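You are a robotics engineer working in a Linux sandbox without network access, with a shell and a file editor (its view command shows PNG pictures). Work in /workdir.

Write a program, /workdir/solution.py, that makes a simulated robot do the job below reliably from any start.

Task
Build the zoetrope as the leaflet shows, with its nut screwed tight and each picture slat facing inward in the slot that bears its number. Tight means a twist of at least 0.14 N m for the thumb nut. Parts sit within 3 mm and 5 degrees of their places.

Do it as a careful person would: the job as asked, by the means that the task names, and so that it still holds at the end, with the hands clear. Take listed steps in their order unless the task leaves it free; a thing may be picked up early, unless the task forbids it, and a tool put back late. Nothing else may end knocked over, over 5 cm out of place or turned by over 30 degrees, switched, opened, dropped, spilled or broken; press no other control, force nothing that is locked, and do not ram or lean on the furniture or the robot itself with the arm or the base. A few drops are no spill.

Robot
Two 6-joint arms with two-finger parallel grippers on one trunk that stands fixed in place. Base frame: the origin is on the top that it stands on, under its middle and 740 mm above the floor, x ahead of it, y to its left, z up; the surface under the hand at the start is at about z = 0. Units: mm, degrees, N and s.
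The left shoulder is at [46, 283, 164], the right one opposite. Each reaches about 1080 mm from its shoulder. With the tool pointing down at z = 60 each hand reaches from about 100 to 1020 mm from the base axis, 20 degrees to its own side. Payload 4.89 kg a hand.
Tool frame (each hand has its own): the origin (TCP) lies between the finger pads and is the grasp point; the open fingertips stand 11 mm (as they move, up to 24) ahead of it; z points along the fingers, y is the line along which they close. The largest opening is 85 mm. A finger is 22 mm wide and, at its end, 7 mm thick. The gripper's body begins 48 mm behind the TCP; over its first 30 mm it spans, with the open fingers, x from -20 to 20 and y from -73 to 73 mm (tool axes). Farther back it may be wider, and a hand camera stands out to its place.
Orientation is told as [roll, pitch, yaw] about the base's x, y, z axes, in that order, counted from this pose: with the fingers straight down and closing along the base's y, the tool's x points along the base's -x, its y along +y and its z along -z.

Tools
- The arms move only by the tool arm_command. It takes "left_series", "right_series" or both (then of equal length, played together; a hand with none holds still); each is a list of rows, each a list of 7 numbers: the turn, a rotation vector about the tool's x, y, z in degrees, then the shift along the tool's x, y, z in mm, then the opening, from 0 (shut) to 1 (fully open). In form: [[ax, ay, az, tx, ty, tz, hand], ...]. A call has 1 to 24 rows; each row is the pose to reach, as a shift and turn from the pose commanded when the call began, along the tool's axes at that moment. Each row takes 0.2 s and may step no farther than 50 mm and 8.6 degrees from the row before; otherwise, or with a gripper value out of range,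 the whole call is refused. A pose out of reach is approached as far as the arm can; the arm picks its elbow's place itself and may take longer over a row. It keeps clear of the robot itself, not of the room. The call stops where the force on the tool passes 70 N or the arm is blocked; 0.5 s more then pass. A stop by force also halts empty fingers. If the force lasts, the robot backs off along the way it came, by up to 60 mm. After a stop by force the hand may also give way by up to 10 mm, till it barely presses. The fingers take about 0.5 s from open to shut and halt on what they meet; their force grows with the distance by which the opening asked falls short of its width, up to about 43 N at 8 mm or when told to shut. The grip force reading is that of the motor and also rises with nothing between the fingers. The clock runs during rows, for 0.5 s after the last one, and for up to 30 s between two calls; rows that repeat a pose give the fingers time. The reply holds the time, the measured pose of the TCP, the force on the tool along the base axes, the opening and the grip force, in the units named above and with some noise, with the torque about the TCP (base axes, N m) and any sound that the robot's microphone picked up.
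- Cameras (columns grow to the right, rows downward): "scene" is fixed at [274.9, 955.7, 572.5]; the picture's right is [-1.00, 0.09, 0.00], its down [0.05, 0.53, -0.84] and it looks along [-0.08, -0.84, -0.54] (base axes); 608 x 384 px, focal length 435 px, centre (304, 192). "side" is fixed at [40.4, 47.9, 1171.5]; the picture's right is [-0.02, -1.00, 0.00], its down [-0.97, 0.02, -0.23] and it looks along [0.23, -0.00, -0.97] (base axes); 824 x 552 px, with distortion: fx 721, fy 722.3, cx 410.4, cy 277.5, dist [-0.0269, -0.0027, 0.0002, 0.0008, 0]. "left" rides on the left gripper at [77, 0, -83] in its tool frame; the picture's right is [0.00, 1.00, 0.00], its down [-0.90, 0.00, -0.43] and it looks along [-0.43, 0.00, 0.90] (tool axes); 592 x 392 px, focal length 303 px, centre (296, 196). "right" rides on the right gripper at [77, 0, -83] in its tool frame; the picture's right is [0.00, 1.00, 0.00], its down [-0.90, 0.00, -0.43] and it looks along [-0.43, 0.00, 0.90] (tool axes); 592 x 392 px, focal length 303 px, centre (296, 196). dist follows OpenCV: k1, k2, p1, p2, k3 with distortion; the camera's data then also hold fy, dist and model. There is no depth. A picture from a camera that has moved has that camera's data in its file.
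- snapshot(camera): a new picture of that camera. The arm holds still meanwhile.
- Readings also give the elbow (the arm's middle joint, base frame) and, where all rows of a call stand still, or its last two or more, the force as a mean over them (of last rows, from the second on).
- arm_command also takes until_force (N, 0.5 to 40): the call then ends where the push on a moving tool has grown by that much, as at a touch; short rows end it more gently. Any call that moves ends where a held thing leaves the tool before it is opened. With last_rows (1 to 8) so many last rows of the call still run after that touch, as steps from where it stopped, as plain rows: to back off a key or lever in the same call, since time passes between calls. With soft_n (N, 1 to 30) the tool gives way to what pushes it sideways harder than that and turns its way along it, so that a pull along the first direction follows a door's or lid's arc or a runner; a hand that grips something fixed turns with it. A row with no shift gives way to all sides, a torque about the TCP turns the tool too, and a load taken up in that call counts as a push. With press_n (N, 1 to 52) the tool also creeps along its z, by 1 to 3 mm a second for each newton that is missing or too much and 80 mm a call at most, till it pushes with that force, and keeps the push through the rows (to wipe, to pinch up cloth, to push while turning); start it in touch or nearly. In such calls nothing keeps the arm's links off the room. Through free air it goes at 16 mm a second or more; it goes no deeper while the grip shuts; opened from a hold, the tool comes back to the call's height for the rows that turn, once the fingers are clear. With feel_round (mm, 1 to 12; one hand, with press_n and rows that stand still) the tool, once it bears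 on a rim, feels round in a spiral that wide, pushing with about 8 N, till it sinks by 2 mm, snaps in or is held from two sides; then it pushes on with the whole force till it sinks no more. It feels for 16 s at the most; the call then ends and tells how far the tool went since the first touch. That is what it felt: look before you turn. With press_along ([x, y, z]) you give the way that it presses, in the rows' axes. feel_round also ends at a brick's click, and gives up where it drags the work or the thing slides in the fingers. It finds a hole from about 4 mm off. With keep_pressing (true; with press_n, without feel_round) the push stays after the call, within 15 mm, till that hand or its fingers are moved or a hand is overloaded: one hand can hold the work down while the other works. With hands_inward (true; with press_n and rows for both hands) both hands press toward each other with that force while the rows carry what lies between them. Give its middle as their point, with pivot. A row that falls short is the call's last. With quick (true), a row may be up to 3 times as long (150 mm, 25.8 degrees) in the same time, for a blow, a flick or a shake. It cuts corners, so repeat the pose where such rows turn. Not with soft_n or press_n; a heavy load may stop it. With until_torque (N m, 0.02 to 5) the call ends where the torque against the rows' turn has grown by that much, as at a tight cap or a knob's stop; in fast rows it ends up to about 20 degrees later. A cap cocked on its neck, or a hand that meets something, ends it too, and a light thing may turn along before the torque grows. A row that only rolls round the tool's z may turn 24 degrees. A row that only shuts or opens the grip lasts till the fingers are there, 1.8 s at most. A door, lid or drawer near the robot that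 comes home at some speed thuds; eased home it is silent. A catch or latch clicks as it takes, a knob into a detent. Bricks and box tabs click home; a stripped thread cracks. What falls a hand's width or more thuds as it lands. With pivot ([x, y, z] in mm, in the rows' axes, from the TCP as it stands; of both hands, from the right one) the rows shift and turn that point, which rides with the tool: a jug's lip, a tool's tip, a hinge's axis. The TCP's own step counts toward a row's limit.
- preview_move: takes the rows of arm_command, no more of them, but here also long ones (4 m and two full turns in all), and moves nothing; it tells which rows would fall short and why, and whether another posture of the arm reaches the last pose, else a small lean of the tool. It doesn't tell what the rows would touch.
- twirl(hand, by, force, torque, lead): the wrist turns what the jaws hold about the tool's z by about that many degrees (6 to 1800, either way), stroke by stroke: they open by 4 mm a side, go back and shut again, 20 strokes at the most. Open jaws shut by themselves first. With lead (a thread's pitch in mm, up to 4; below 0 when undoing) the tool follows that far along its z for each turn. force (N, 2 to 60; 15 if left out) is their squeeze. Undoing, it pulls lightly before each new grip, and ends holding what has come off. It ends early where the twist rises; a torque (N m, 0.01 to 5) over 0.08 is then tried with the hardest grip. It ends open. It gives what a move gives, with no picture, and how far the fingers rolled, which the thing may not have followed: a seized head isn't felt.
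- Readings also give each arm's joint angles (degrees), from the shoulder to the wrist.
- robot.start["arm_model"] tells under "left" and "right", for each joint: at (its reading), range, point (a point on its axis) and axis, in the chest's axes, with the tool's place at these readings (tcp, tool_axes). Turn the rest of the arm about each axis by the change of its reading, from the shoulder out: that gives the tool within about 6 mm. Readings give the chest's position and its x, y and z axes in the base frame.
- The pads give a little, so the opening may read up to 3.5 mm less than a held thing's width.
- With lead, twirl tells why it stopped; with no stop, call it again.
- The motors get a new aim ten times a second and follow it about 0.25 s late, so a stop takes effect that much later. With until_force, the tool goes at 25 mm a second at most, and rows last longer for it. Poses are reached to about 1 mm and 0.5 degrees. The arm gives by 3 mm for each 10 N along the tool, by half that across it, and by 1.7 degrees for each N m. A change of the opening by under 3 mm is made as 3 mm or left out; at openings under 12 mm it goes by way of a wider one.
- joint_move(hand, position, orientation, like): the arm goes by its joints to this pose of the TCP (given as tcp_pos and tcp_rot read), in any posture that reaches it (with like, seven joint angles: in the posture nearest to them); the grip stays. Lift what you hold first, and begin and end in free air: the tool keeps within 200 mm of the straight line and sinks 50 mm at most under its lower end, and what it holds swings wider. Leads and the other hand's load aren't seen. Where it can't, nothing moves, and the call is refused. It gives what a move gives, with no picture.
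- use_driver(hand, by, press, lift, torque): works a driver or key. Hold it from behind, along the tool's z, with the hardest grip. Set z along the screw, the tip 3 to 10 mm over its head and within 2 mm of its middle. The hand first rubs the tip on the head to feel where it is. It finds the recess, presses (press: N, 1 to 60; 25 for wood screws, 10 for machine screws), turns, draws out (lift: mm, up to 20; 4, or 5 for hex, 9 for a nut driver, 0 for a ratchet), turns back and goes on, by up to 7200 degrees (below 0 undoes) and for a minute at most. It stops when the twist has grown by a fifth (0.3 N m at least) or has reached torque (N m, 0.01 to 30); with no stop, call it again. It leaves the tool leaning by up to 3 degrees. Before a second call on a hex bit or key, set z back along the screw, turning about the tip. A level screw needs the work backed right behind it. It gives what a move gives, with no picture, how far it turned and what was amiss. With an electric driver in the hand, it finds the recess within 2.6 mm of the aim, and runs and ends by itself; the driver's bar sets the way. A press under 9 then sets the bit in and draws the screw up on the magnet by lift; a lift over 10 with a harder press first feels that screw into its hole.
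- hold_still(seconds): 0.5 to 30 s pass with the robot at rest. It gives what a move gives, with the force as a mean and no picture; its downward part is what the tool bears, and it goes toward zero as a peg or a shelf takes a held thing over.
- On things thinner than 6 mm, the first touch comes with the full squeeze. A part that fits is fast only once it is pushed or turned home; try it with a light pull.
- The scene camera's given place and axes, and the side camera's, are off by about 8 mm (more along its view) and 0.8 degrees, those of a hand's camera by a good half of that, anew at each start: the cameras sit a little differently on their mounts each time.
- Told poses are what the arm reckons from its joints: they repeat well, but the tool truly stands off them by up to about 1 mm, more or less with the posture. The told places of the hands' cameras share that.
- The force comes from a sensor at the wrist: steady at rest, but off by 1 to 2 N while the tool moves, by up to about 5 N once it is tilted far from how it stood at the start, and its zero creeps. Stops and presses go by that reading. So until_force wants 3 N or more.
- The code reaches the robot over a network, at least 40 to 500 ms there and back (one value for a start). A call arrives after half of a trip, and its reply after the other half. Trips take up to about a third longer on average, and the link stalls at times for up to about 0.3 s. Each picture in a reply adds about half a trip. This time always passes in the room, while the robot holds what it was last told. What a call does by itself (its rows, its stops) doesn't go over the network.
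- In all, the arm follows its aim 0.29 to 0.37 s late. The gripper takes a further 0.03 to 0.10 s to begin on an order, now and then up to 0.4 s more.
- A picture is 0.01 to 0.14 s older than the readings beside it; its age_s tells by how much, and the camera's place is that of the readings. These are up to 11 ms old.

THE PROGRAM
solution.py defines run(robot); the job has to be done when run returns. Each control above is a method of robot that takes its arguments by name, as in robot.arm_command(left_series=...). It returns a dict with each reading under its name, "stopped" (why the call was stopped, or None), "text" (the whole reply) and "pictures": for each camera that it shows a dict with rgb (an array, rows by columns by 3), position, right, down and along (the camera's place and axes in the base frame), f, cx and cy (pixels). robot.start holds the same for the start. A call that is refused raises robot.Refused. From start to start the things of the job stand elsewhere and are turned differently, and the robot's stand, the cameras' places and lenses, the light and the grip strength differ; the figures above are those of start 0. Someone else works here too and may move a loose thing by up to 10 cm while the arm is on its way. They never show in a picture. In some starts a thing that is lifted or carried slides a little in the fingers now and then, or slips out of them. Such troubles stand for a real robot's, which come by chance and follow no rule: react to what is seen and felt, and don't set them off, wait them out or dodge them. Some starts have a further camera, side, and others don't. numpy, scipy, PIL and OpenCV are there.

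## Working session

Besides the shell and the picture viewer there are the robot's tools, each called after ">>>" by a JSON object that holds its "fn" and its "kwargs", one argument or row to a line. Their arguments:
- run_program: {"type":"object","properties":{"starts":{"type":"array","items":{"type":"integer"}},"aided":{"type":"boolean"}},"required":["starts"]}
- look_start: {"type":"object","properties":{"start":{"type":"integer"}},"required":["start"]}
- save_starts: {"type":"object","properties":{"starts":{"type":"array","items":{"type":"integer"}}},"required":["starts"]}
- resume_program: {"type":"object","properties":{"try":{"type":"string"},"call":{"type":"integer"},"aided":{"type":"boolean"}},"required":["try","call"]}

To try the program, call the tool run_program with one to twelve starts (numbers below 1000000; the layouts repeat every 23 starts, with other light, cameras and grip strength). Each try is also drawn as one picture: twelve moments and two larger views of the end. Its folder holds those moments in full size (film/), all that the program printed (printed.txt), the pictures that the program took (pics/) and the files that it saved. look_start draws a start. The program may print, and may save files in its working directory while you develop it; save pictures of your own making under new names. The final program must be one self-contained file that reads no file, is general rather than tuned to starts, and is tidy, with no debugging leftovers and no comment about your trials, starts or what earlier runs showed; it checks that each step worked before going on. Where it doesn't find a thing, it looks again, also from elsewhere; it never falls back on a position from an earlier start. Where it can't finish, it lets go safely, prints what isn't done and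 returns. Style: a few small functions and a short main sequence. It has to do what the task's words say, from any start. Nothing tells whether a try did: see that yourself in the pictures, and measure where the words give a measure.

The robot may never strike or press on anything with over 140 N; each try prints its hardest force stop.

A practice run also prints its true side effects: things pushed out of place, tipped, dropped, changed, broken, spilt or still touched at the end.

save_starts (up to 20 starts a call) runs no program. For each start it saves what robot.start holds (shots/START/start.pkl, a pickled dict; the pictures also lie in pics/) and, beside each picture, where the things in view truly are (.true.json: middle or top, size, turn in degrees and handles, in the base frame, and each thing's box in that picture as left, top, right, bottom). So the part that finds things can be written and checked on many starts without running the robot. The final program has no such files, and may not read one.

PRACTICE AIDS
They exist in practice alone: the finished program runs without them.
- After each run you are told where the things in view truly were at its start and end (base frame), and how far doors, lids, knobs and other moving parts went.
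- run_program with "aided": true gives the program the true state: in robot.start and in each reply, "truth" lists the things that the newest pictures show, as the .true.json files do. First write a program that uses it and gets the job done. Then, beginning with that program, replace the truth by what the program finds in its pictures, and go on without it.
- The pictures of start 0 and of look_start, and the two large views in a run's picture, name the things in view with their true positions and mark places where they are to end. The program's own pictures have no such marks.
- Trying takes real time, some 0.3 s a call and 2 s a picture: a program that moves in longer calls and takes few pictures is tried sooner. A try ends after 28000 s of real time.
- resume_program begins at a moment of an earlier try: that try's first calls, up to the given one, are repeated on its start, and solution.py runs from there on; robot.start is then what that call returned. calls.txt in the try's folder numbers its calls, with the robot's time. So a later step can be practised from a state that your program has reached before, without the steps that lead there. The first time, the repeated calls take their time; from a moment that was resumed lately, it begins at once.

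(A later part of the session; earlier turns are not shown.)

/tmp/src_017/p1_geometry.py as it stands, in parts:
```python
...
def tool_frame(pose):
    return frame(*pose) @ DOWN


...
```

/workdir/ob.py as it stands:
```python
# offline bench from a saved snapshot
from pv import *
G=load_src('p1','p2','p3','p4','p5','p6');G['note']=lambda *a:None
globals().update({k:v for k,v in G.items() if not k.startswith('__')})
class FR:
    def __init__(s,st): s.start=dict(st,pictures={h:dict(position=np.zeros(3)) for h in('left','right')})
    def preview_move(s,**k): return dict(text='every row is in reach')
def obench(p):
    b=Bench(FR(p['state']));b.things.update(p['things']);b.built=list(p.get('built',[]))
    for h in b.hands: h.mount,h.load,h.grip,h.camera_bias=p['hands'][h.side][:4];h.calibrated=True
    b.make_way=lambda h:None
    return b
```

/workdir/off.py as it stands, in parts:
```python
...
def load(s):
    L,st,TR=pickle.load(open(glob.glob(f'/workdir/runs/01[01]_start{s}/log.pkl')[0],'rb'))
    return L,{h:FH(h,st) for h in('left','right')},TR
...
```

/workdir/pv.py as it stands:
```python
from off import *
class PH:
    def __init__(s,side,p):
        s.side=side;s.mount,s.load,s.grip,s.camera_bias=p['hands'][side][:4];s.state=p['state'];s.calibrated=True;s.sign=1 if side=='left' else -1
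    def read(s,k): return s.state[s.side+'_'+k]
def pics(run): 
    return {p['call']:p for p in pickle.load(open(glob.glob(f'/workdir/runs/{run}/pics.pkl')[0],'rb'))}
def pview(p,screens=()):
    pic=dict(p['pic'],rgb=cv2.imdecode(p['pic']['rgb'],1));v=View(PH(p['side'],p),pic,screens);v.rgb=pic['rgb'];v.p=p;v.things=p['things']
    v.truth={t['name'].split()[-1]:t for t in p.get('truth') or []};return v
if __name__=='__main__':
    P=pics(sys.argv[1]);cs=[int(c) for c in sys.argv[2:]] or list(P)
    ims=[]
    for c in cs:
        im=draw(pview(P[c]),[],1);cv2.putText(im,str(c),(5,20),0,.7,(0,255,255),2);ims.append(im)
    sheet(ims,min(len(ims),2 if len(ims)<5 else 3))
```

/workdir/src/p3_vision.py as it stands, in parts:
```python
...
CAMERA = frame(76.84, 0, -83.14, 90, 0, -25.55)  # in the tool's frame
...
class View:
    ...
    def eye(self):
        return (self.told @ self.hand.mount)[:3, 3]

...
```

```bash
cd /workdir; sed -n '/STEP slat 10/,/STEP slat 9/p' runs/023_start54/log.txt | grep -vE "feel|reply|pic " | cut -c1-170 | awk 'NR<=150' | grep -E "STEP|chose (take)|measure|lower|truth-in-hand" | head -130
```

```text
404 #161 STEP slat 10
409 #163 chose take the slat left [315.1 329.9 92.0 -90.0 0.00 0.00] cost 6.57 room 29.8
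412 #166 measure 10 left <[315.3 329.9 5.00 -0.05 0.00 0.00]> support 0.77 moved 0.16
421 #171 truth-in-hand 10 [-0.00 -0.50 -0.50] tilt 0 0.10 at [315.5 330.1 92.3] gap 3.90
423 #173 truth-in-hand 10 [0.20 -0.10 0.70] tilt 0 0.10 at [315.1 329.9 147.5] gap 3.90
426 #175 truth-in-hand 10 [0.31 -0.38 0.40] tilt 0 0.32 at [373.6 221.3 195.2] gap 3.90
426 #175 measure drum left <[353.6 138.2 64.0 -15.4 0.00 0.00]> support 0.96 moved 2.16
430 #177 lower 10 [0 0] short 0.20
433 #179 STEP slat 11
436 #181 chose take the slat right [218.2 -110.3 92.0 90.0 0.00 0.00] cost 3.33 room 12.0
440 #184 measure 11 right <[217.8 -110.0 5.00 0.03 0.00 0.00]> support 0.77 moved 0.41
449 #189 truth-in-hand 11 [0.20 -0.13 -0.49] tilt 1 0.50 at [218.6 -110.7 91.9] gap 3.90
450 #191 truth-in-hand 11 [1.10 -0.10 0.31] tilt 0 0.30 at [217.9 -110.8 146.7] gap 3.90
455 #193 truth-in-hand 11 [0.96 0.07 -0.09] tilt 0 0.30 at [416.0 198.8 196.3] gap 3.90
455 #193 measure drum right <[351.5 138.3 64.0 -15.4 0.00 0.00]> support 0.92 moved 2.12
458 #195 lower 11 [0 0] short 12.9
462 #198 lower 11 [1.50 0] short -0.39
465 #200 STEP slat 12
471 #203 chose take the slat left [410.1 329.9 92.0 90.0 0.00 0.00] cost 5.69 room 12.0
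474 #206 measure 12 left <[410.4 330.0 5.00 -0.05 0.00 0.00]> support 0.77 moved 0.33
483 #211 truth-in-hand 12 [-0.05 -0.10 -0.50] tilt 0 0.32 at [410.1 329.7 92.0] gap 3.90
484 #213 truth-in-hand 12 [-0.05 -0.11 -0.10] tilt 0 0.32 at [410.1 329.7 147.4] gap 3.90
488 #215 truth-in-hand 12 [-0.41 1.16 0.40] tilt 0 0.10 at [435.2 159.7 195.9] gap 3.90
488 #215 measure drum left <[353.0 138.5 64.0 -15.5 0.00 0.00]> support 0.97 moved 1.57
492 #217 lower 12 [0 0] short 0.50
494 #219 STEP slat 1
499 #221 chose take the slat right [313.1 -46.2 92.0 90.0 0.00 0.00] cost 3.47 room 12.0
503 #224 measure 1 right <[312.8 -46.1 5.00 0.03 0.00 0.00]> support 0.75 moved 0.39
512 #229 truth-in-hand 1 [-0.14 -0.13 -0.49] tilt 1 0.41 at [313.6 -46.5 92.7] gap 3.90
513 #231 truth-in-hand 1 [-0.91 -0.91 0.21] tilt 0 0.00 at [313.1 -46.2 147.4] gap 3.90
517 #233 truth-in-hand 1 [0.34 0.07 -0.59] tilt 0 0.10 at [437.1 115.1 195.6] gap 3.90
517 #233 measure drum right <[351.1 138.3 64.0 -15.3 0.00 0.00]> support 0.93 moved 1.93
521 #235 lower 1 [0 0] short 12.5
524 #238 lower 1 [1.50 0] short -0.09
527 #240 STEP slat 2
531 #242 chose take the slat left [220.1 266.0 92.0 -90.0 0.00 0.00] cost 5.50 room 12.0
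535 #245 measure 2 left <[220.3 265.8 5.00 -0.05 0.00 0.00]> support 0.77 moved 0.35
544 #250 truth-in-hand 2 [0.29 0.30 -0.50] tilt 0 0.10 at [220.7 265.7 92.3] gap 3.90
546 #252 truth-in-hand 2 [0.89 -0.01 0.80] tilt 0 0.32 at [220.8 266.1 147.6] gap 3.90
550 #254 truth-in-hand 2 [0.62 0.42 -0.10] tilt 0 0.00 at [411.3 76.9 195.7] gap 3.90
550 #254 measure drum left <[353.5 138.9 64.0 -16.3 0.00 0.00]> support 0.95 moved 2.43
553 #256 lower 2 [0 0] short 0.70
556 #258 STEP slat 3
556 #259 chose take the slat left [410.1 265.9 92.0 -90.0 0.00 0.00] cost 20.7 room 7.00
562 #262 measure 3 left <[410.3 265.7 5.00 -0.05 0.00 0.00]> support 0.77 moved 0.27
571 #267 truth-in-hand 3 [0.09 -0.23 -0.50] tilt 0 0.22 at [410.3 265.5 92.0] gap 3.90
573 #269 truth-in-hand 3 [0.19 0.27 0.40] tilt 0 0.22 at [409.8 265.4 146.9] gap 3.90
577 #271 truth-in-hand 3 [0.44 -0.71 -0.10] tilt 0 0.22 at [372.1 55.2 195.4] gap 3.90
577 #271 measure drum left <[353.6 138.7 64.0 -16.3 0.00 0.00]> support 0.95 moved 0.24
581 #273 lower 3 [0 0] short 0.40
584 #275 STEP slat 4
590 #278 chose take the slat right [218.1 -46.3 92.0 90.0 0.00 0.00] cost 2.85 room 12.0
595 #281 measure 4 right <[217.8 -46.3 5.00 0.03 0.00 0.00]> support 0.74 moved 0.31
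603 #286 truth-in-hand 4 [-0.31 -0.39 -0.49] tilt 1 0.60 at [218.2 -46.3 92.4] gap 3.90
605 #288 truth-in-hand 4 [-0.48 -0.76 0.01] tilt 0 0.22 at [218.1 -46.4 146.9] gap 3.90
610 #290 truth-in-hand 4 [-1.25 -0.75 0.21] tilt 0 0.10 at [330.0 57.0 196.1] gap 3.90
610 #290 measure drum right <[351.0 139.0 64.0 -15.9 0.00 0.00]> support 0.96 moved 2.56
614 #292 lower 4 [0 0] short 4.71
617 #294 STEP slat 5
620 #296 chose take the slat left [315.1 265.9 92.0 90.0 0.00 0.00] cost 6.49 room 12.0
624 #299 measure 5 left <[315.2 265.8 5.00 -0.05 0.00 0.00]> support 0.77 moved 0.24
633 #304 truth-in-hand 5 [0.10 0.10 -0.50] tilt 0 0.40 at [315.1 265.3 92.2] gap 3.90
635 #306 truth-in-hand 5 [-0.24 0.23 -0.40] tilt 0 0.32 at [315.3 264.9 147.3] gap 3.90
642 #309 truth-in-hand 5 [-0.21 -0.19 -0.80] tilt 0 0.22 at [288.4 80.1 194.9] gap 3.90
642 #309 measure drum left <[353.8 138.4 64.0 -16.5 0.00 0.00]> support 0.97 moved 2.83
646 #311 lower 5 [0 0] short 0.41
649 #313 STEP slat 6
652 #315 chose take the slat right [408.1 -46.2 92.0 90.0 0.00 0.00] cost 3.93 room 12.0
656 #318 measure 6 right <[408.2 -46.2 5.00 0.03 0.00 0.00]> support 0.77 moved 0.09
665 #323 truth-in-hand 6 [-0.19 -0.13 -0.49] tilt 1 0.40 at [408.6 -45.9 92.1] gap 3.90
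666 #325 truth-in-hand 6 [-0.29 -0.80 -0.10] tilt 0 0.00 at [408.2 -46.0 146.5] gap 3.90
674 #328 truth-in-hand 6 [-0.19 0.25 -0.09] tilt 0 0.14 at [269.7 116.9 196.5] gap 3.90
674 #328 measure drum right <[351.5 138.5 64.0 -16.0 0.00 0.00]> support 0.97 moved 2.31
678 #330 lower 6 [0 0] short 12.3
681 #333 lower 6 [1.50 0] short 12.5
685 #336 lower 6 [-1.50 0] short 0.00
688 #338 STEP slat 7
692 #342 chose take the slat left [220.1 327.4 91.8 -90.0 10.0 0.00] cost 15.8 room 15.3
697 #346 measure 7 left <[220.2 329.9 5.00 -0.05 0.00 0.00]> support 0.76 moved 0.21
706 #351 truth-in-hand 7 [0.07 0.08 -0.50] tilt 0 0.22 at [220.0 327.4 90.9] gap 3.90
708 #353 truth-in-hand 7 [0.28 0.08 0.45] tilt 0 0.32 at [220.0 327.1 145.8] gap 3.90
715 #356 truth-in-hand 7 [0.11 -0.50 0.32] tilt 0 0.41 at [269.2 164.7 194.7] gap 3.90
715 #356 measure drum left <[354.4 138.2 64.0 -15.9 0.00 0.00]> support 0.91 moved 2.95
719 #358 lower 7 [0 0] short 9.51
722 #361 lower 7 [1.50 0] short -0.39
725 #363 STEP slat 8
729 #365 chose take the slat right [313.2 -110.2 92.0 90.0 0.00 0.00] cost 3.95 room 12.0
733 #368 measure 8 right <[313.1 -110.1 5.00 0.03 0.00 0.00]> support 0.77 moved 0.18
742 #373 truth-in-hand 8 [-0.18 -0.13 -0.49] tilt 1 0.41 at [313.6 -110.2 92.2] gap 3.90
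743 #375 truth-in-hand 8 [0.12 -0.10 -0.09] tilt 0 0.10 at [312.9 -109.9 147.6] gap 3.90
750 #378 truth-in-hand 8 [-0.12 0.07 0.21] tilt 0 0.32 at [294.8 200.2 194.9] gap 3.90
750 #378 measure drum right <[351.5 138.5 64.0 -15.8 0.00 0.00]> support 0.96 moved 2.94
754 #380 lower 8 [0 0] short 13.5
757 #383 lower 8 [1.50 0] short 12.1
761 #386 truth-in-hand!! 8 [-0.40 0.71 0.60] tilt 2 0.36 at [292.0 199.7 169.3] gap 3.90
761 #386 lower 8 [-1.50 0] short 12.1
762 #387 truth-in-hand!! 8 [-0.96 1.15 0.20] tilt 2 0.36 at [292.1 199.4 174.9] gap 3.90
763 #388 truth-in-hand!! 8 [-1.09 0.80 0.11] tilt 2 0.20 at [292.1 199.4 174.8] gap 3.90
764 #389 truth-in-hand!! 8 [-0.90 0.01 0.21] tilt 2 0.20 at [291.5 199.7 168.9] gap 3.90
764 #389 lower 8 [0 0] short 11.7
765 #390 truth-in-hand!! 8 [-0.90 0.22 -0.29] tilt 2 0.10 at [291.4 199.8 175.4] gap 3.90
766 #391 truth-in-hand!! 8 [-1.03 0.45 -0.39] tilt 2 0.20 at [290.3 199.1 174.3] gap 3.90
768 #392 truth-in-hand!! 8 [-1.17 0.73 0.21] tilt 2 0.20 at [290.2 199.4 168.9] gap 3.90
768 #392 lower 8 [0 2] short 11.7
769 #393 truth-in-hand!! 8 [-0.81 0.65 -0.19] tilt 2 0.20 at [290.0 199.1 175.5] gap 3.90
771 #395 lower 8 [0 -2] short 12.0
774 #397 truth-in-hand!! 8 [-1.31 0.52 -0.19] tilt 2 0.30 at [289.4 199.4 174.5] gap 3.90
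775 #398 truth-in-hand!! 8 [-0.82 0.23 -0.19] tilt 2 0.20 at [289.3 199.8 169.5] gap 3.90
775 #398 lower 8 [1.50 2] short 12.3
776 #399 truth-in-hand!! 8 [-1.38 0.80 0.31] tilt 2 0.20 at [289.3 199.6 175.0] gap 3.90
777 #400 truth-in-hand!! 8 [-0.67 0.51 -0.09] tilt 2 0.20 at [291.0 197.9 173.6] gap 3.90
778 #401 truth-in-hand!! 8 [-1.74 0.39 0.01] tilt 3 0.10 at [290.9 198.5 168.7] gap 3.90
778 #401 lower 8 [-1.50 2] short 11.5
780 #402 truth-in-hand!! 8 [-1.38 0.53 -0.79] tilt 3 0.14 at [290.6 198.4 174.9] gap 3.90
781 #403 truth-in-hand!! 8 [-0.89 0.86 -0.09] tilt 3 0.14 at [292.0 202.3 174.6] gap 3.90
782 #404 truth-in-hand!! 8 [-0.68 0.43 0.31] tilt 3 0.10 at [292.1 202.8 170.0] gap 3.90
782 #404 lower 8 [1.50 -2] short 12.8
783 #405 truth-in-hand!! 8 [-1.33 -0.12 -0.59] tilt 3 0.14 at [292.0 201.9 175.1] gap 3.90
786 #407 truth-in-hand!! 8 [-1.04 0.15 -0.19] tilt 2 0.00 at [293.6 200.8 167.5] gap 3.90
786 #407 lower 8 [-1.50 -2] short 10.3
787 #408 truth-in-hand!! 8 [-1.53 0.16 -0.79] tilt 3 0.10 at [294.9 200.2 174.9] gap 3.90
787 #409 truth-in-hand!! 8 [-1.53 0.16 -0.79] tilt 3 0.10 at [294.9 200.2 174.9] gap 3.90
```

```bash
cd /workdir; export OMP_NUM_THREADS=1; cat > /tmp/b.py <<'E'
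import sys; sys.path.insert(0,'/workdir')
from ob import *
np.set_printoptions(precision=2,suppress=True,linewidth=200)
for run in ['023_start54','023_start52','023_start56','023_start46']:
    P=pics(run)
    for side in ('left','right'):
        D=[];A=[]
        for c,p in P.items():
            if p['side']!=side: continue
            st=p['state'];r,pi,y=st[side+'_tcp_rot'];T=tool_frame([*st[side+'_tcp_pos'],y,pi,r])
            D.append(p['pic']['position']-(T@CAMERA)[:3,3])
            Rm=np.transpose([p['pic'][k] for k in ('right','down','along')])
            A.append(Rotation.from_matrix(Rm@(T@CAMERA)[:3,:3].T).as_rotvec(degrees=True))
        print(run,side,'bias',p['hands'][side][3],'median',np.median(D,0),'sd',np.std(D,0),'rot',np.median(A,0),np.std(A,0))
E
python3 /tmp/b.py
```

```text
023_start54 left bias [ 0.04 -0.6   0.46] median [ 0.14 -0.47  0.39] sd [0.23 0.2  0.2 ] rot [-0.06  0.    0.05] [0.06 0.06 0.07]
023_start54 right bias [ 2.38 -0.22 -3.21] median [ 0.96 -0.31 -3.42] sd [0.97 0.97 0.28] rot [-0.07 -0.01  0.06] [0.06 0.05 0.07]
023_start52 left bias [ 0.19 -0.43  0.23] median [ 0.35 -0.26  0.27] sd [0.19 0.19 0.15] rot [-0.11  0.09  0.01] [0.05 0.05 0.04]
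023_start52 right bias [ 0.68 -0.35 -0.41] median [ 0.63  0.03 -0.44] sd [0.17 0.18 0.17] rot [-0.16  0.09 -0.  ] [0.06 0.05 0.03]
023_start56 left bias [0.09 1.08 0.29] median [0.06 0.52 0.33] sd [0.16 0.19 0.16] rot [0.01 0.03 0.04] [0.05 0.05 0.03]
023_start56 right bias [-0.72  0.6  -0.41] median [-0.45  0.61 -0.47] sd [0.17 0.18 0.2 ] rot [-0.03  0.05  0.04] [0.06 0.05 0.03]
023_start46 left bias [0.74 0.2  0.66] median [0.61 0.14 0.36] sd [0.19 0.16 0.17] rot [ 0.03 -0.07  0.05] [0.06 0.05 0.03]
023_start46 right bias [ 0.54  0.6  -0.44] median [ 0.68  0.7  -0.54] sd [0.19 0.17 0.21] rot [-0.02 -0.05  0.05] [0.05 0.05 0.04]
```

>>> {"fn": "save_starts", "kwargs": {
  "starts": [69,70,71,72,73,74,75,76,77,78,79,80,92,93,94,95,96,97,98,99]
}}

```text
shots/69: start.pkl, pics/000_scene.true.json, pics/000_right.true.json, pics/000_left.true.json, pics/000_side.true.json
shots/70: start.pkl, pics/000_scene.true.json, pics/000_right.true.json, pics/000_left.true.json, pics/000_side.true.json
shots/71: start.pkl, pics/000_scene.true.json, pics/000_right.true.json, pics/000_left.true.json, pics/000_side.true.json
shots/72: start.pkl, pics/000_scene.true.json, pics/000_right.true.json, pics/000_left.true.json, pics/000_side.true.json
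shots/73: start.pkl, pics/000_scene.true.json, pics/000_right.true.json, pics/000_left.true.json, pics/000_side.true.json
shots/74: start.pkl, pics/000_scene.true.json, pics/000_right.true.json, pics/000_left.true.json, pics/000_side.true.json
shots/75: start.pkl, pics/000_scene.true.json, pics/000_right.true.json, pics/000_left.true.json, pics/000_side.true.json
shots/76: start.pkl, pics/000_scene.true.json, pics/000_right.true.json, pics/000_left.true.json, pics/000_side.true.json
shots/77: start.pkl, pics/000_scene.true.json, pics/000_right.true.json, pics/000_left.true.json, pics/000_side.true.json
shots/78: start.pkl, pics/000_scene.true.json, pics/000_right.true.json, pics/000_left.true.json, pics/000_side.true.json
shots/79: start.pkl, pics/000_scene.true.json, pics/000_right.true.json, pics/000_left.true.json, pics/000_side.true.json
shots/80: start.pkl, pics/000_scene.true.json, pics/000_right.true.json, pics/000_left.true.json, pics/000_side.true.json
shots/92: start.pkl, pics/000_scene.true.json, pics/000_right.true.json, pics/000_left.true.json, pics/000_side.true.json
shots/93: start.pkl, pics/000_scene.true.json, pics/000_right.true.json, pics/000_left.true.json, pics/000_side.true.json
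shots/94: start.pkl, pics/000_scene.true.json, pics/000_right.true.json, pics/000_left.true.json, pics/000_side.true.json
shots/95: start.pkl, pics/000_scene.true.json, pics/000_right.true.json, pics/000_left.true.json, pics/000_side.true.json
shots/96: start.pkl, pics/000_scene.true.json, pics/000_right.true.json, pics/000_left.true.json, pics/000_side.true.json
shots/97: start.pkl, pics/000_scene.true.json, pics/000_right.true.json, pics/000_left.true.json, pics/000_side.true.json
shots/98: start.pkl, pics/000_scene.true.json, pics/000_right.true.json, pics/000_left.true.json, pics/000_side.true.json
shots/99: start.pkl, pics/000_scene.true.json, pics/000_right.true.json, pics/000_left.true.json, pics/000_side.true.json
```

```bash
cd /workdir; export OMP_NUM_THREADS=1; cat > /tmp/b.py <<'E'
import sys; sys.path.insert(0,'/workdir')
from ob import *
np.set_printoptions(precision=2,suppress=True,linewidth=200)
for f in sorted(glob.glob('shots/*/start.pkl'),key=lambda f:int(f.split('/')[1])):
    st=pickle.load(open(f,'rb'));out=[]
    for side in ('left','right'):
        r,pi,y=st[side+'_tcp_rot'];T=tool_frame([*st[side+'_tcp_pos'],y,pi,r]);p=st['pictures'][side]
        C=np.eye(4);C[:3,:3]=np.transpose([p[k] for k in ('right','down','along')]);C[:3,3]=p['position']
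        L=inv(T)@C
        out+=[L[:3,3]-CAMERA[:3,3],Rotation.from_matrix(L[:3,:3]@CAMERA[:3,:3].T).as_rotvec(degrees=True),round(p['f']),p['rgb'].shape[:2], 'dist' in p]
    print(f.split('/')[1],*out)
E
python3 /tmp/b.py
```

```text
0 [-0.44 -0.7  -0.66] [0.01 0.   0.05] 303 (392, 592) False [-0.84 -0.4   0.64] [ 0.02 -0.01  0.04] 303 (392, 592) False
1 [ 0.36  0.6  -0.46] [ 0.04 -0.01 -0.07] 303 (392, 592) False [0.91 0.22 0.48] [ 0.04 -0.05 -0.09] 303 (392, 592) False
2 [-0.04 -0.7  -0.46] [0.14 0.06 0.07] 303 (392, 592) False [-0.64 -0.9   0.54] [0.09 0.01 0.06] 303 (392, 592) False
3 [-0.24 -0.5  -0.66] [ 0.02 -0.02 -0.01] 303 (392, 592) False [-0.98  0.    0.31] [0.01 0.05 0.08] 303 (392, 592) False
4 [ 0.36 -0.4  -0.06] [ 0.04  0.04 -0.05] 303 (392, 592) False [ 0.36 -0.8   0.54] [ 0.05  0.06 -0.06] 303 (392, 592) False
5 [ 0.51  0.52 -0.13] [ 0.03  0.06 -0.06] 303 (392, 592) False [0.76 0.2  0.54] [ 0.03  0.12 -0.07] 303 (392, 592) False
6 [-0.54  0.   -0.46] [0.01 0.09 0.06] 303 (392, 592) False [-0.44  0.6   0.04] [0.   0.09 0.04] 303 (392, 592) False
7 [-0.24 -0.2  -0.26] [-0.06  0.01 -0.01] 303 (392, 592) False [-0.64  0.3   0.44] [-0.09 -0.01  0.02] 303 (392, 592) False
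8 [ 0.66  0.   -0.46] [-0.13  0.05 -0.12] 303 (392, 592) False [ 0.56 -0.7   0.44] [-0.16 -0.01 -0.09] 303 (392, 592) False
9 [-0.64 -0.1  -0.56] [-0.14  0.11 -0.06] 303 (392, 592) False [-0.54  0.6   0.44] [-0.14  0.04 -0.02] 303 (392, 592) False
10 [ 0.56 -0.1  -0.56] [ 0.02  0.13 -0.02] 303 (392, 592) False [ 0.66 -1.    0.24] [ 0.03  0.13 -0.06] 303 (392, 592) False
11 [ 0.86  0.04 -0.06] [-0.09  0.11 -0.04] 303 (392, 592) False [ 0.46 -0.5   0.14] [-0.06  0.14 -0.09] 303 (392, 592) False
69 [ 0.61 -0.3  -0.5 ] [-0.03  0.02 -0.04] 303 (392, 592) False [ 0.46 -1.    0.34] [-0.03 -0.02 -0.04] 303 (392, 592) False
70 [-0.64 -0.3  -0.66] [-0.02  0.06 -0.02] 303 (392, 592) False [-0.84  0.1   0.74] [-0.03  0.03  0.06] 303 (392, 592) False
71 [-0.34 -0.07 -0.36] [-0.06  0.12  0.02] 303 (392, 592) False [-0.94  0.04  0.74] [-0.04  0.08 -0.  ] 303 (392, 592) False
72 [ 0.16 -0.6  -0.46] [-0.04  0.1   0.02] 303 (392, 592) False [-0.54 -0.76  0.44] [ 0.    0.06 -0.01] 303 (392, 592) False
73 [0.9  0.56 0.17] [-0.04  0.06 -0.02] 303 (392, 592) False [0.66 0.2  0.44] [-0.01  0.01 -0.06] 303 (392, 592) False
74 [-0.24 -0.2  -0.16] [ 0.02  0.06 -0.08] 303 (392, 592) False [-0.44 -0.4   0.44] [ 0.02  0.   -0.12] 303 (392, 592) False
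75 [ 0.36 -0.7  -0.16] [-0.06  0.11  0.03] 303 (392, 592) False [-0.54 -0.6   0.24] [-0.03  0.17  0.04] 303 (392, 592) False
76 [-0.39  0.57 -0.43] [ 0.06  0.14 -0.01] 303 (392, 592) False [0.16 1.1  0.74] [ 0.04  0.08 -0.  ] 303 (392, 592) False
77 [-0.24 -0.55 -0.36] [-0.03 -0.01 -0.03] 303 (392, 592) False [-0.84  0.3   0.24] [-0.02 -0.   -0.01] 303 (392, 592) False
78 [-0.23 -0.5  -0.43] [-0.    0.05  0.1 ] 303 (392, 592) False [-0.58 -0.34  0.41] [-0.06  0.04  0.06] 303 (392, 592) False
79 [ 0.26 -0.2  -0.46] [ 0.    0.04 -0.03] 303 (392, 592) False [-0.24 -0.6   0.64] [-0.03 -0.02 -0.06] 303 (392, 592) False
80 [-0.04 -0.11 -0.16] [-0.01  0.07 -0.03] 303 (392, 592) False [-0.54  0.    0.24] [ 0.01  0.02 -0.02] 303 (392, 592) False
92 [ 0.66 -0.1  -0.36] [-0.07  0.11 -0.03] 303 (392, 592) False [-0.04 -1.1   0.64] [-0.1   0.16 -0.01] 303 (392, 592) False
93 [ 0.36 -0.4  -0.56] [0.03 0.09 0.  ] 303 (392, 592) False [ 0.22 -0.6   0.31] [0.02 0.12 0.01] 303 (392, 592) False
94 [ 0.76  0.   -0.26] [-0.    0.01 -0.03] 303 (392, 592) False [ 0.76 -0.5   0.44] [ 0.02  0.02 -0.03] 303 (392, 592) False
95 [ 0.66 -0.2  -0.46] [-0.01  0.06 -0.02] 303 (392, 592) False [ 0.76 -0.6   0.44] [-0.02  0.02 -0.01] 303 (392, 592) False
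96 [ 0.61 -0.21 -0.72] [-0.08  0.02  0.03] 303 (392, 592) False [ 0.46 -0.6   0.54] [-0.02  0.01 -0.05] 303 (392, 592) False
97 [-0.04 -0.9  -0.36] [ 0.06 -0.04 -0.09] 303 (392, 592) False [-0.84 -0.4   0.34] [ 0.06 -0.01 -0.05] 303 (392, 592) False
98 [-0.14 -0.2  -0.06] [-0.03  0.13 -0.08] 303 (392, 592) False [-0.54 -0.09  0.54] [-0.08  0.06 -0.06] 303 (392, 592) False
99 [-0.14 -0.25 -0.26] [-0.09  0.13  0.02] 303 (392, 592) False [-0.44 -0.4   0.44] [-0.02  0.1   0.05] 303 (392, 592) False
```

```bash
cd /workdir; export OMP_NUM_THREADS=1; cat > /tmp/b.py <<'E'
import sys; sys.path.insert(0,'/workdir')
from ob import *
np.set_printoptions(precision=2,suppress=True,linewidth=200)
for run in sorted(glob.glob('runs/023*')):
    P=pics(run[5:]);out=[]
    for side in ('left','right'):
        D=[];A=[]
        for c,p in P.items():
            if p['side']!=side: continue
            st=p['state'];r,pi,y=st[side+'_tcp_rot'];T=tool_frame([*st[side+'_tcp_pos'],y,pi,r])
            D.append(p['pic']['position']-(T@CAMERA)[:3,3]);A.append(np.hstack([np.eye(3),T[:3,:3]]))
        A=np.vstack(A);D=np.concatenate(D);x=np.linalg.lstsq(A,D,rcond=None)[0]
        out+=[side,x[:3],x[3:],np.std((A@x-D).reshape(-1,3),0)]
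    print(run[9:],*out)
E
python3 /tmp/b.py
```

```text
start32 left [ 0.26 -0.59  0.17] [ 0.08  0.01 -0.18] [0.16 0.2  0.18] right [ 0.8  -0.4  -0.56] [ 0.04  0.05 -0.07] [0.14 0.16 0.19]
start46 left [0.61 0.11 0.23] [ 0.04  0.04 -0.15] [0.18 0.16 0.17] right [ 0.69  0.66 -0.49] [0.01 0.04 0.05] [0.19 0.17 0.21]
start47 left [0.62 0.08 0.55] [ 0.07 -0.    0.19] [0.17 0.16 0.2 ] right [ 0.58  0.61 -0.27] [0.   0.02 0.2 ] [0.17 0.16 0.19]
start48 left [-0.1  -0.54  0.27] [ 0.07  0.02 -0.03] [0.14 0.16 0.17] right [ 0.42 -0.61 -0.27] [ 0.07 -0.06  0.17] [0.19 0.17 0.22]
start49 left [-0.25  0.55  0.46] [ 0.07 -0.03  0.06] [0.22 0.16 0.19] right [-0.81  0.35 -0.81] [ 0.11  0.04 -0.3 ] [0.19 0.19 0.17]
start50 left [-0.33  0.4   0.47] [0.05 0.   0.15] [0.21 0.19 0.27] right [-0.79  0.09 -0.44] [-0.    0.05  0.  ] [0.19 0.21 0.26]
start51 left [0.14 0.41 0.52] [ 0.03 -0.03  0.3 ] [0.2  0.17 0.24] right [-0.16  0.56 -0.42] [ 0.05 -0.   -0.05] [0.18 0.16 0.17]
start52 left [ 0.38 -0.31  0.39] [ 0.05 -0.01  0.13] [0.19 0.18 0.15] right [ 0.67 -0.03 -1.11] [ 0.03  0.09 -0.67] [0.16 0.15 0.17]
start53 left [-0.   -0.46  0.32] [0.04 0.01 0.08] [0.15 0.16 0.17] right [ 0.46 -0.49 -0.34] [ 0.05 -0.   -0.02] [0.13 0.18 0.14]
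start54 left [ 0.13 -0.48  0.51] [-0.02 -0.    0.12] [0.23 0.2  0.2 ] right [ 0.77 -0.52 -0.73] [-1.42  0.02  2.73] [0.21 0.27 0.27]
start56 left [0.06 0.54 0.31] [ 0.03 -0.04  0.01] [0.16 0.18 0.16] right [-0.44  0.58 -0.63] [-0.01  0.03 -0.18] [0.17 0.19 0.2 ]
start57 left [-0.4   0.43  0.57] [0.01 0.02 0.23] [0.18 0.2  0.19] right [-0.95  0.12 -0.29] [-0.02  0.    0.19] [0.16 0.16 0.16]
```

```bash
cd /workdir; ls runs | tr '\n' ' '; echo; for r in runs/023_start*; do grep -E "TROUBLE" $r/log.txt | grep -v "doesn't show\|won't go\|hoop" | sed "s|^|${r#runs/} |" | cut -c1-120; done; for r in runs/023_start* runs/01[0-9]_start*; do [ $r = runs/023_start54 ] && continue; awk -v r=${r#runs/} '/truth-in-hand!!/{ if ($4!=last) print r, $0; last=$4 }' $r/log.txt | cut -c1-140; done | head -70
```

```text
002_start0 003_start0 004_start0 005_start0 006_start0 007_start0 008_start0 009_start0 010_start1 010_start2 010_start3 010_start4 011_start0 011_start10 011_start11 011_start5 011_start6 011_start7 011_start8 011_start9 012_start0 012_start2 013_start0 014_start0 014_start2 014_start3 015_start2 016_start2 017_start0 017_start1 017_start10 017_start11 017_start25 017_start3 017_start4 017_start5 017_start6 017_start7 017_start8 017_start9 018_start4 019_start23 019_start29 019_start32 019_start33 020_start29 021_start29 022_start29 023_start32 023_start46 023_start47 023_start48 023_start49 023_start50 023_start51 023_start52 023_start53 023_start54 023_start56 023_start57 
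023_start48 640 #341 TROUBLE the slat slipped out of the fingers None [0 0]
023_start50 503 #217 TROUBLE the slat slipped out of the fingers None [0 0]
023_start51 974 #539 TROUBLE the fingers met something on their way to the slat None [0 0]
023_start52 79 #66 TROUBLE the fingers missed the collar None [0 0]
023_start53 501 #254 TROUBLE the slat slipped out of the fingers None [0 0]
023_start56 488 #233 TROUBLE the slat slipped out of the fingers None [0 0]
023_start46 726 #391 truth-in-hand!! 9 [-0.11 -0.35 3.80] tilt 0 0.45 at [272.8 112.9 194.3] gap 4.10
023_start46 1026 #602 truth-in-hand!! hoop [0.74 -0.37 -2.00] tilt 1 0.45 at [262.2 -256.2 25.1] gap 16.3
023_start47 1014 #565 truth-in-hand!! hoop [-0.09 -0.82 -2.00] tilt 1 0.22 at [265.7 -255.7 26.0] gap 16.3
023_start48 504 #246 truth-in-hand!! 2 [-0.05 0.63 3.31] tilt 0 0.10 at [419.3 49.1 195.7] gap 4.00
023_start48 559 #282 truth-in-hand!! 4 [1.07 0.40 4.61] tilt 0 0.50 at [335.6 26.2 196.1] gap 4.00
023_start48 640 #339 truth-in-hand!! 7 [-10.0 0.60 53.5] tilt 0 0.30 at [219.4 327.1 146.7] gap 0.00
023_start48 686 #374 truth-in-hand!! 8 [-0.77 -0.00 3.00] tilt 0 0.10 at [315.0 -109.2 147.0] gap 4.00
023_start48 921 #539 truth-in-hand!! hoop [0.88 -0.49 -2.04] tilt 0 0.20 at [313.9 184.0 198.3] gap 16.4
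023_start49 832 #467 truth-in-hand!! hoop [-0.21 -0.05 -2.00] tilt 1 0.10 at [158.4 -181.5 25.9] gap 16.8
023_start50 503 #215 truth-in-hand!! 12 [-0.43 -2.89 54.3] tilt 3 0.36 at [409.6 330.6 146.6] gap 0.00
023_start50 1094 #566 truth-in-hand!! hoop [-1.17 -0.77 -2.00] tilt 1 0.14 at [330.3 -217.9 25.5] gap 16.4
023_start51 1310 #761 truth-in-hand!! hoop [-0.65 -0.92 -2.00] tilt 1 0.30 at [193.0 -186.8 25.5] gap 16.1
023_start52 960 #598 truth-in-hand!! hoop [1.15 -0.16 -2.00] tilt 1 0.36 at [294.3 -257.1 26.1] gap 15.6
023_start53 501 #252 truth-in-hand!! 2 [0.22 -0.03 54.4] tilt 0 0.36 at [219.7 266.0 147.0] gap 0.00
023_start53 542 #284 truth-in-hand!! 3 [0.29 -0.02 4.90] tilt 0 0.22 at [378.0 54.8 196.6] gap 3.90
023_start53 987 #600 truth-in-hand!! hoop [0.51 -0.38 -2.00] tilt 1 0.28 at [350.1 -203.9 25.6] gap 16.0
023_start56 488 #231 truth-in-hand!! 1 [1.00 2.23 54.5] tilt 1 0.36 at [315.9 -45.3 147.3] gap 0.00
023_start56 644 #338 truth-in-hand!! 6 [-0.83 -0.41 2.40] tilt 0 0.20 at [263.8 71.8 196.0] gap 4.00
023_start56 674 #360 truth-in-hand!! 7 [-0.25 -0.20 2.60] tilt 0 0.00 at [251.7 118.8 195.8] gap 4.00
023_start56 1099 #653 truth-in-hand!! hoop [0.86 -0.59 -2.01] tilt 1 0.54 at [325.9 -203.8 25.2] gap 15.8
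023_start57 1370 #824 truth-in-hand!! hoop [-1.30 -0.74 -1.61] tilt 1 0.36 at [209.4 -219.3 81.4] gap 15.6
014_start2 236 #112 truth-in-hand!! 10 [0.71 -0.03 2.40] tilt 0 0.32
016_start2 208 #11 truth-in-hand!! nut [-0.42 -0.79 -2.70] tilt 0 0.28
017_start0 101 #67 truth-in-hand!! collar [-1.17 -0.45 2.33] tilt 0 0.10 at [295.2 29.0 134.8] gap 36.0
017_start0 131 #90 truth-in-hand!! drum [-0.37 -0.28 2.04] tilt 0 0.26 at [298.1 26.6 145.6] gap 27.9
017_start0 778 #360 truth-in-hand!! hoop [0.79 0.11 -2.70] tilt 2 0.22 at [270.4 114.5 217.2] gap 16.4
017_start1 157 #122 truth-in-hand!! collar [-0.34 0.17 3.05] tilt 0 0.22 at [293.2 62.4 134.7] gap 34.7
017_start1 768 #429 truth-in-hand!! hoop [0.41 -0.35 -1.96] tilt 1 0.22 at [291.5 149.8 217.4] gap 16.4
017_start10 104 #105 truth-in-hand!! drum [-0.01 0.34 2.38] tilt 0 0.25 at [343.0 116.4 148.1] gap 27.9
017_start11 684 #361 truth-in-hand!! hoop [-0.17 0.08 -2.87] tilt 1 0.13 at [340.1 212.4 189.3] gap 15.2
017_start25 115 #87 truth-in-hand!! collar [-0.65 0.21 2.22] tilt 0 0.10 at [358.2 109.4 134.6] gap 35.5
017_start25 146 #111 truth-in-hand!! drum [-0.21 0.37 2.24] tilt 0 0.21 at [365.2 106.7 97.4] gap 28.1
017_start25 735 #373 truth-in-hand!! hoop [-0.22 -1.02 -2.25] tilt 1 0.00 at [313.5 186.1 216.5] gap 16.3
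017_start3 110 #67 truth-in-hand!! collar [-0.62 -0.15 2.57] tilt 0 0.22 at [322.2 111.8 133.9] gap 35.2
017_start3 140 #85 truth-in-hand!! drum [-0.06 -0.05 2.76] tilt 0 0.26 at [329.0 112.9 146.7] gap 28.1
017_start3 448 #171 truth-in-hand!! 10 [0.14 -0.25 2.30] tilt 0 0.20 at [323.6 198.9 194.2] gap 4.00
017_start3 547 #220 truth-in-hand!! 1 [11.5 -0.04 32.1] tilt 19 0.10 at [315.0 -46.5 126.6] gap 4.00
017_start4 716 #365 truth-in-hand!! hoop [-1.05 -0.75 -2.57] tilt 1 0.32 at [319.0 215.9 217.9] gap 16.4
017_start5 94 #67 truth-in-hand!! collar [-0.67 1.08 2.79] tilt 0 0.28 at [331.5 76.4 133.8] gap 35.4
017_start5 120 #86 truth-in-hand!! drum [-0.65 0.22 1.89] tilt 1 0.32 at [337.4 78.0 121.1] gap 27.9
017_start5 744 #358 truth-in-hand!! hoop [-1.21 -0.70 -1.94] tilt 1 0.14 at [287.4 153.7 215.6] gap 16.3
017_start6 90 #67 truth-in-hand!! collar [-1.12 -0.21 3.89] tilt 0 0.22 at [296.7 63.7 134.3] gap 35.9
017_start6 114 #90 truth-in-hand!! drum [0.50 0.18 2.43] tilt 0 0.21 at [301.7 62.9 147.6] gap 28.1
017_start7 111 #67 truth-in-hand!! collar [-0.85 -0.14 2.46] tilt 0 0.32 at [336.9 129.8 134.1] gap 35.3
017_start7 462 #170 truth-in-hand!! 11 [0.11 0.27 2.50] tilt 0 0.14 at [378.7 205.4 193.3] gap 3.80
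017_start7 528 #203 truth-in-hand!! 1 [0.14 -0.30 4.80] tilt 0 0.20 at [422.7 130.0 192.2] gap 3.80
017_start7 621 #250 truth-in-hand!! 4 [1.49 0.17 34.1] tilt 0 0.22 at [220.3 -44.9 127.4] gap 4.90
017_start8 86 #68 truth-in-hand!! collar [-0.32 -0.29 2.54] tilt 0 0.14 at [354.4 139.9 135.2] gap 34.8
017_start8 110 #96 truth-in-hand!! drum [0.51 -0.33 2.03] tilt 0 0.10 at [359.5 136.6 146.6] gap 26.8
017_start8 497 #245 truth-in-hand!! 3 [-0.51 -0.29 3.40] tilt 0 0.20 at [375.5 58.0 193.7] gap 4.00
017_start8 692 #364 truth-in-hand!! hoop [-0.70 -0.25 -0.83] tilt 2 0.36 at [330.3 228.6 214.7] gap 16.0
017_start9 111 #73 truth-in-hand!! collar [-0.24 0.16 2.80] tilt 1 0.14 at [374.8 34.0 139.3] gap 34.8
018_start4 723 #3 truth-in-hand!! hoop [-1.21 -0.75 -1.73] tilt 73 74.8 at [399.3 -99.4 331.6] gap 16.4
019_start23 958 #552 truth-in-hand!! hoop [0.69 -0.01 -2.00] tilt 1 0.10 at [262.2 -255.5 25.6] gap 16.3
019_start29 1074 #598 truth-in-hand!! hoop [1.14 -0.48 -2.00] tilt 1 0.10 at [294.3 -256.7 26.3] gap 16.0
019_start33 1101 #578 truth-in-hand!! hoop [0.35 0.15 -2.00] tilt 1 0.20 at [324.9 -203.5 25.7] gap 16.0awk: fatal: cannot open file `runs/010_start1/log.txt' for reading: No such file or directory
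awk: fatal: cannot open file `runs/010_start2/log.txt' for reading: No such file or directory
awk: fatal: cannot open file `runs/010_start3/log.txt' for reading: No such file or directory
awk: fatal: cannot open file `runs/010_start4/log.txt' for reading: No such file or directory
awk: fatal: cannot open file `runs/011_start0/log.txt' for reading: No such file or directory
awk: fatal: cannot open file `runs/011_start10/log.txt' for reading: No such file or directory
awk: fatal: cannot open file `runs/011_start11/log.txt' for reading: No such file or directory
awk: fatal: cannot open file `runs/011_start5/log.txt' for reading: No such file or directory
awk: fatal: cannot open file `runs/011_start6/log.txt' for reading: No such file or directory
awk: fatal: cannot open file `runs/011_start7/log.txt' for reading: No such file or directory
awk: fatal: cannot open file `runs/011_start8/log.txt' for reading: No such file or directory
awk: fatal: cannot open file `runs/011_start9/log.txt' for reading: No such file or directory
```

```bash
cd /workdir; for r in runs/023_start*; do [ $r = runs/023_start54 ] && continue; echo -n "${r#runs/}: "; grep -E " lower " $r/log.txt | awk '{printf "%s:%s ", $4, $NF}'; echo; done
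```

```text
023_start32: collar:0.00 drum:0.56 10:-0.10 11:4.40 12:0.10 1:0.40 2:-0.10 3:-0.10 4:0.30 5:0.50 6:0.11 7:0.20 8:5.40 9:13.0 9:0.30 
023_start46: collar:0.40 drum:0.94 10:-0.20 11:0.80 12:-0.20 1:0.70 2:0.00 3:0.11 4:0.30 5:0.60 6:-0.00 7:10.4 7:0.10 8:0.09 9:2.30 
023_start47: collar:-0.00 drum:0.13 10:0.00 11:-0.10 12:0.40 1:0.80 2:-0.50 3:0.20 4:0.30 5:0.50 6:0.10 7:0.08 8:-0.00 9:0.20 
023_start48: collar:0.50 drum:0.44 10:0.20 11:-0.70 12:1.00 1:0.10 2:2.01 3:0.10 4:4.20 5:0.20 6:-0.10 7:0.22 8:6.60 9:-0.10 
023_start49: collar:0.20 drum:0.58 10:0.20 11:0.10 12:0.10 1:0.50 2:-0.20 3:0.11 4:0.40 5:0.31 6:0.10 7:0.29 8:1.00 9:0.30 
023_start50: collar:0.30 drum:0.03 10:0.21 11:0.30 12:-0.19 1:0.40 2:0.41 3:-0.10 4:0.70 5:-0.00 6:1.10 7:0.60 8:0.40 9:-0.11 
023_start51: collar:0.20 drum:0.75 10:-0.10 11:0.30 12:0.40 1:-0.20 2:-0.20 3:0.10 4:-0.00 5:0.20 6:0.39 7:0.50 8:-0.10 9:0.60 
023_start52: collar:0.10 drum:0.53 10:0.30 11:-0.10 12:9.90 12:0.30 1:0.01 2:0.30 3:0.01 4:-0.10 5:0.70 6:0.50 7:-0.09 8:0.20 9:0.10 
023_start53: collar:0.10 drum:0.30 10:0.00 11:-0.10 12:-0.00 1:0.20 2:0.70 3:3.20 4:0.20 5:0.21 6:0.00 7:0.51 8:0.00 9:0.60 
023_start56: collar:0.30 drum:0.22 10:0.10 11:0.01 12:10.7 12:0.30 1:1.40 2:0.30 3:0.00 4:0.30 5:0.10 6:1.40 7:1.30 8:0.20 9:0.30 
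023_start57: collar:0.30 drum:0.22 10:0.60 11:0.10 12:0.10 1:0.40 2:0.10 3:0.20 4:0.50 5:0.30 6:0.20 7:0.02 8:0.50 9:0.51 
```

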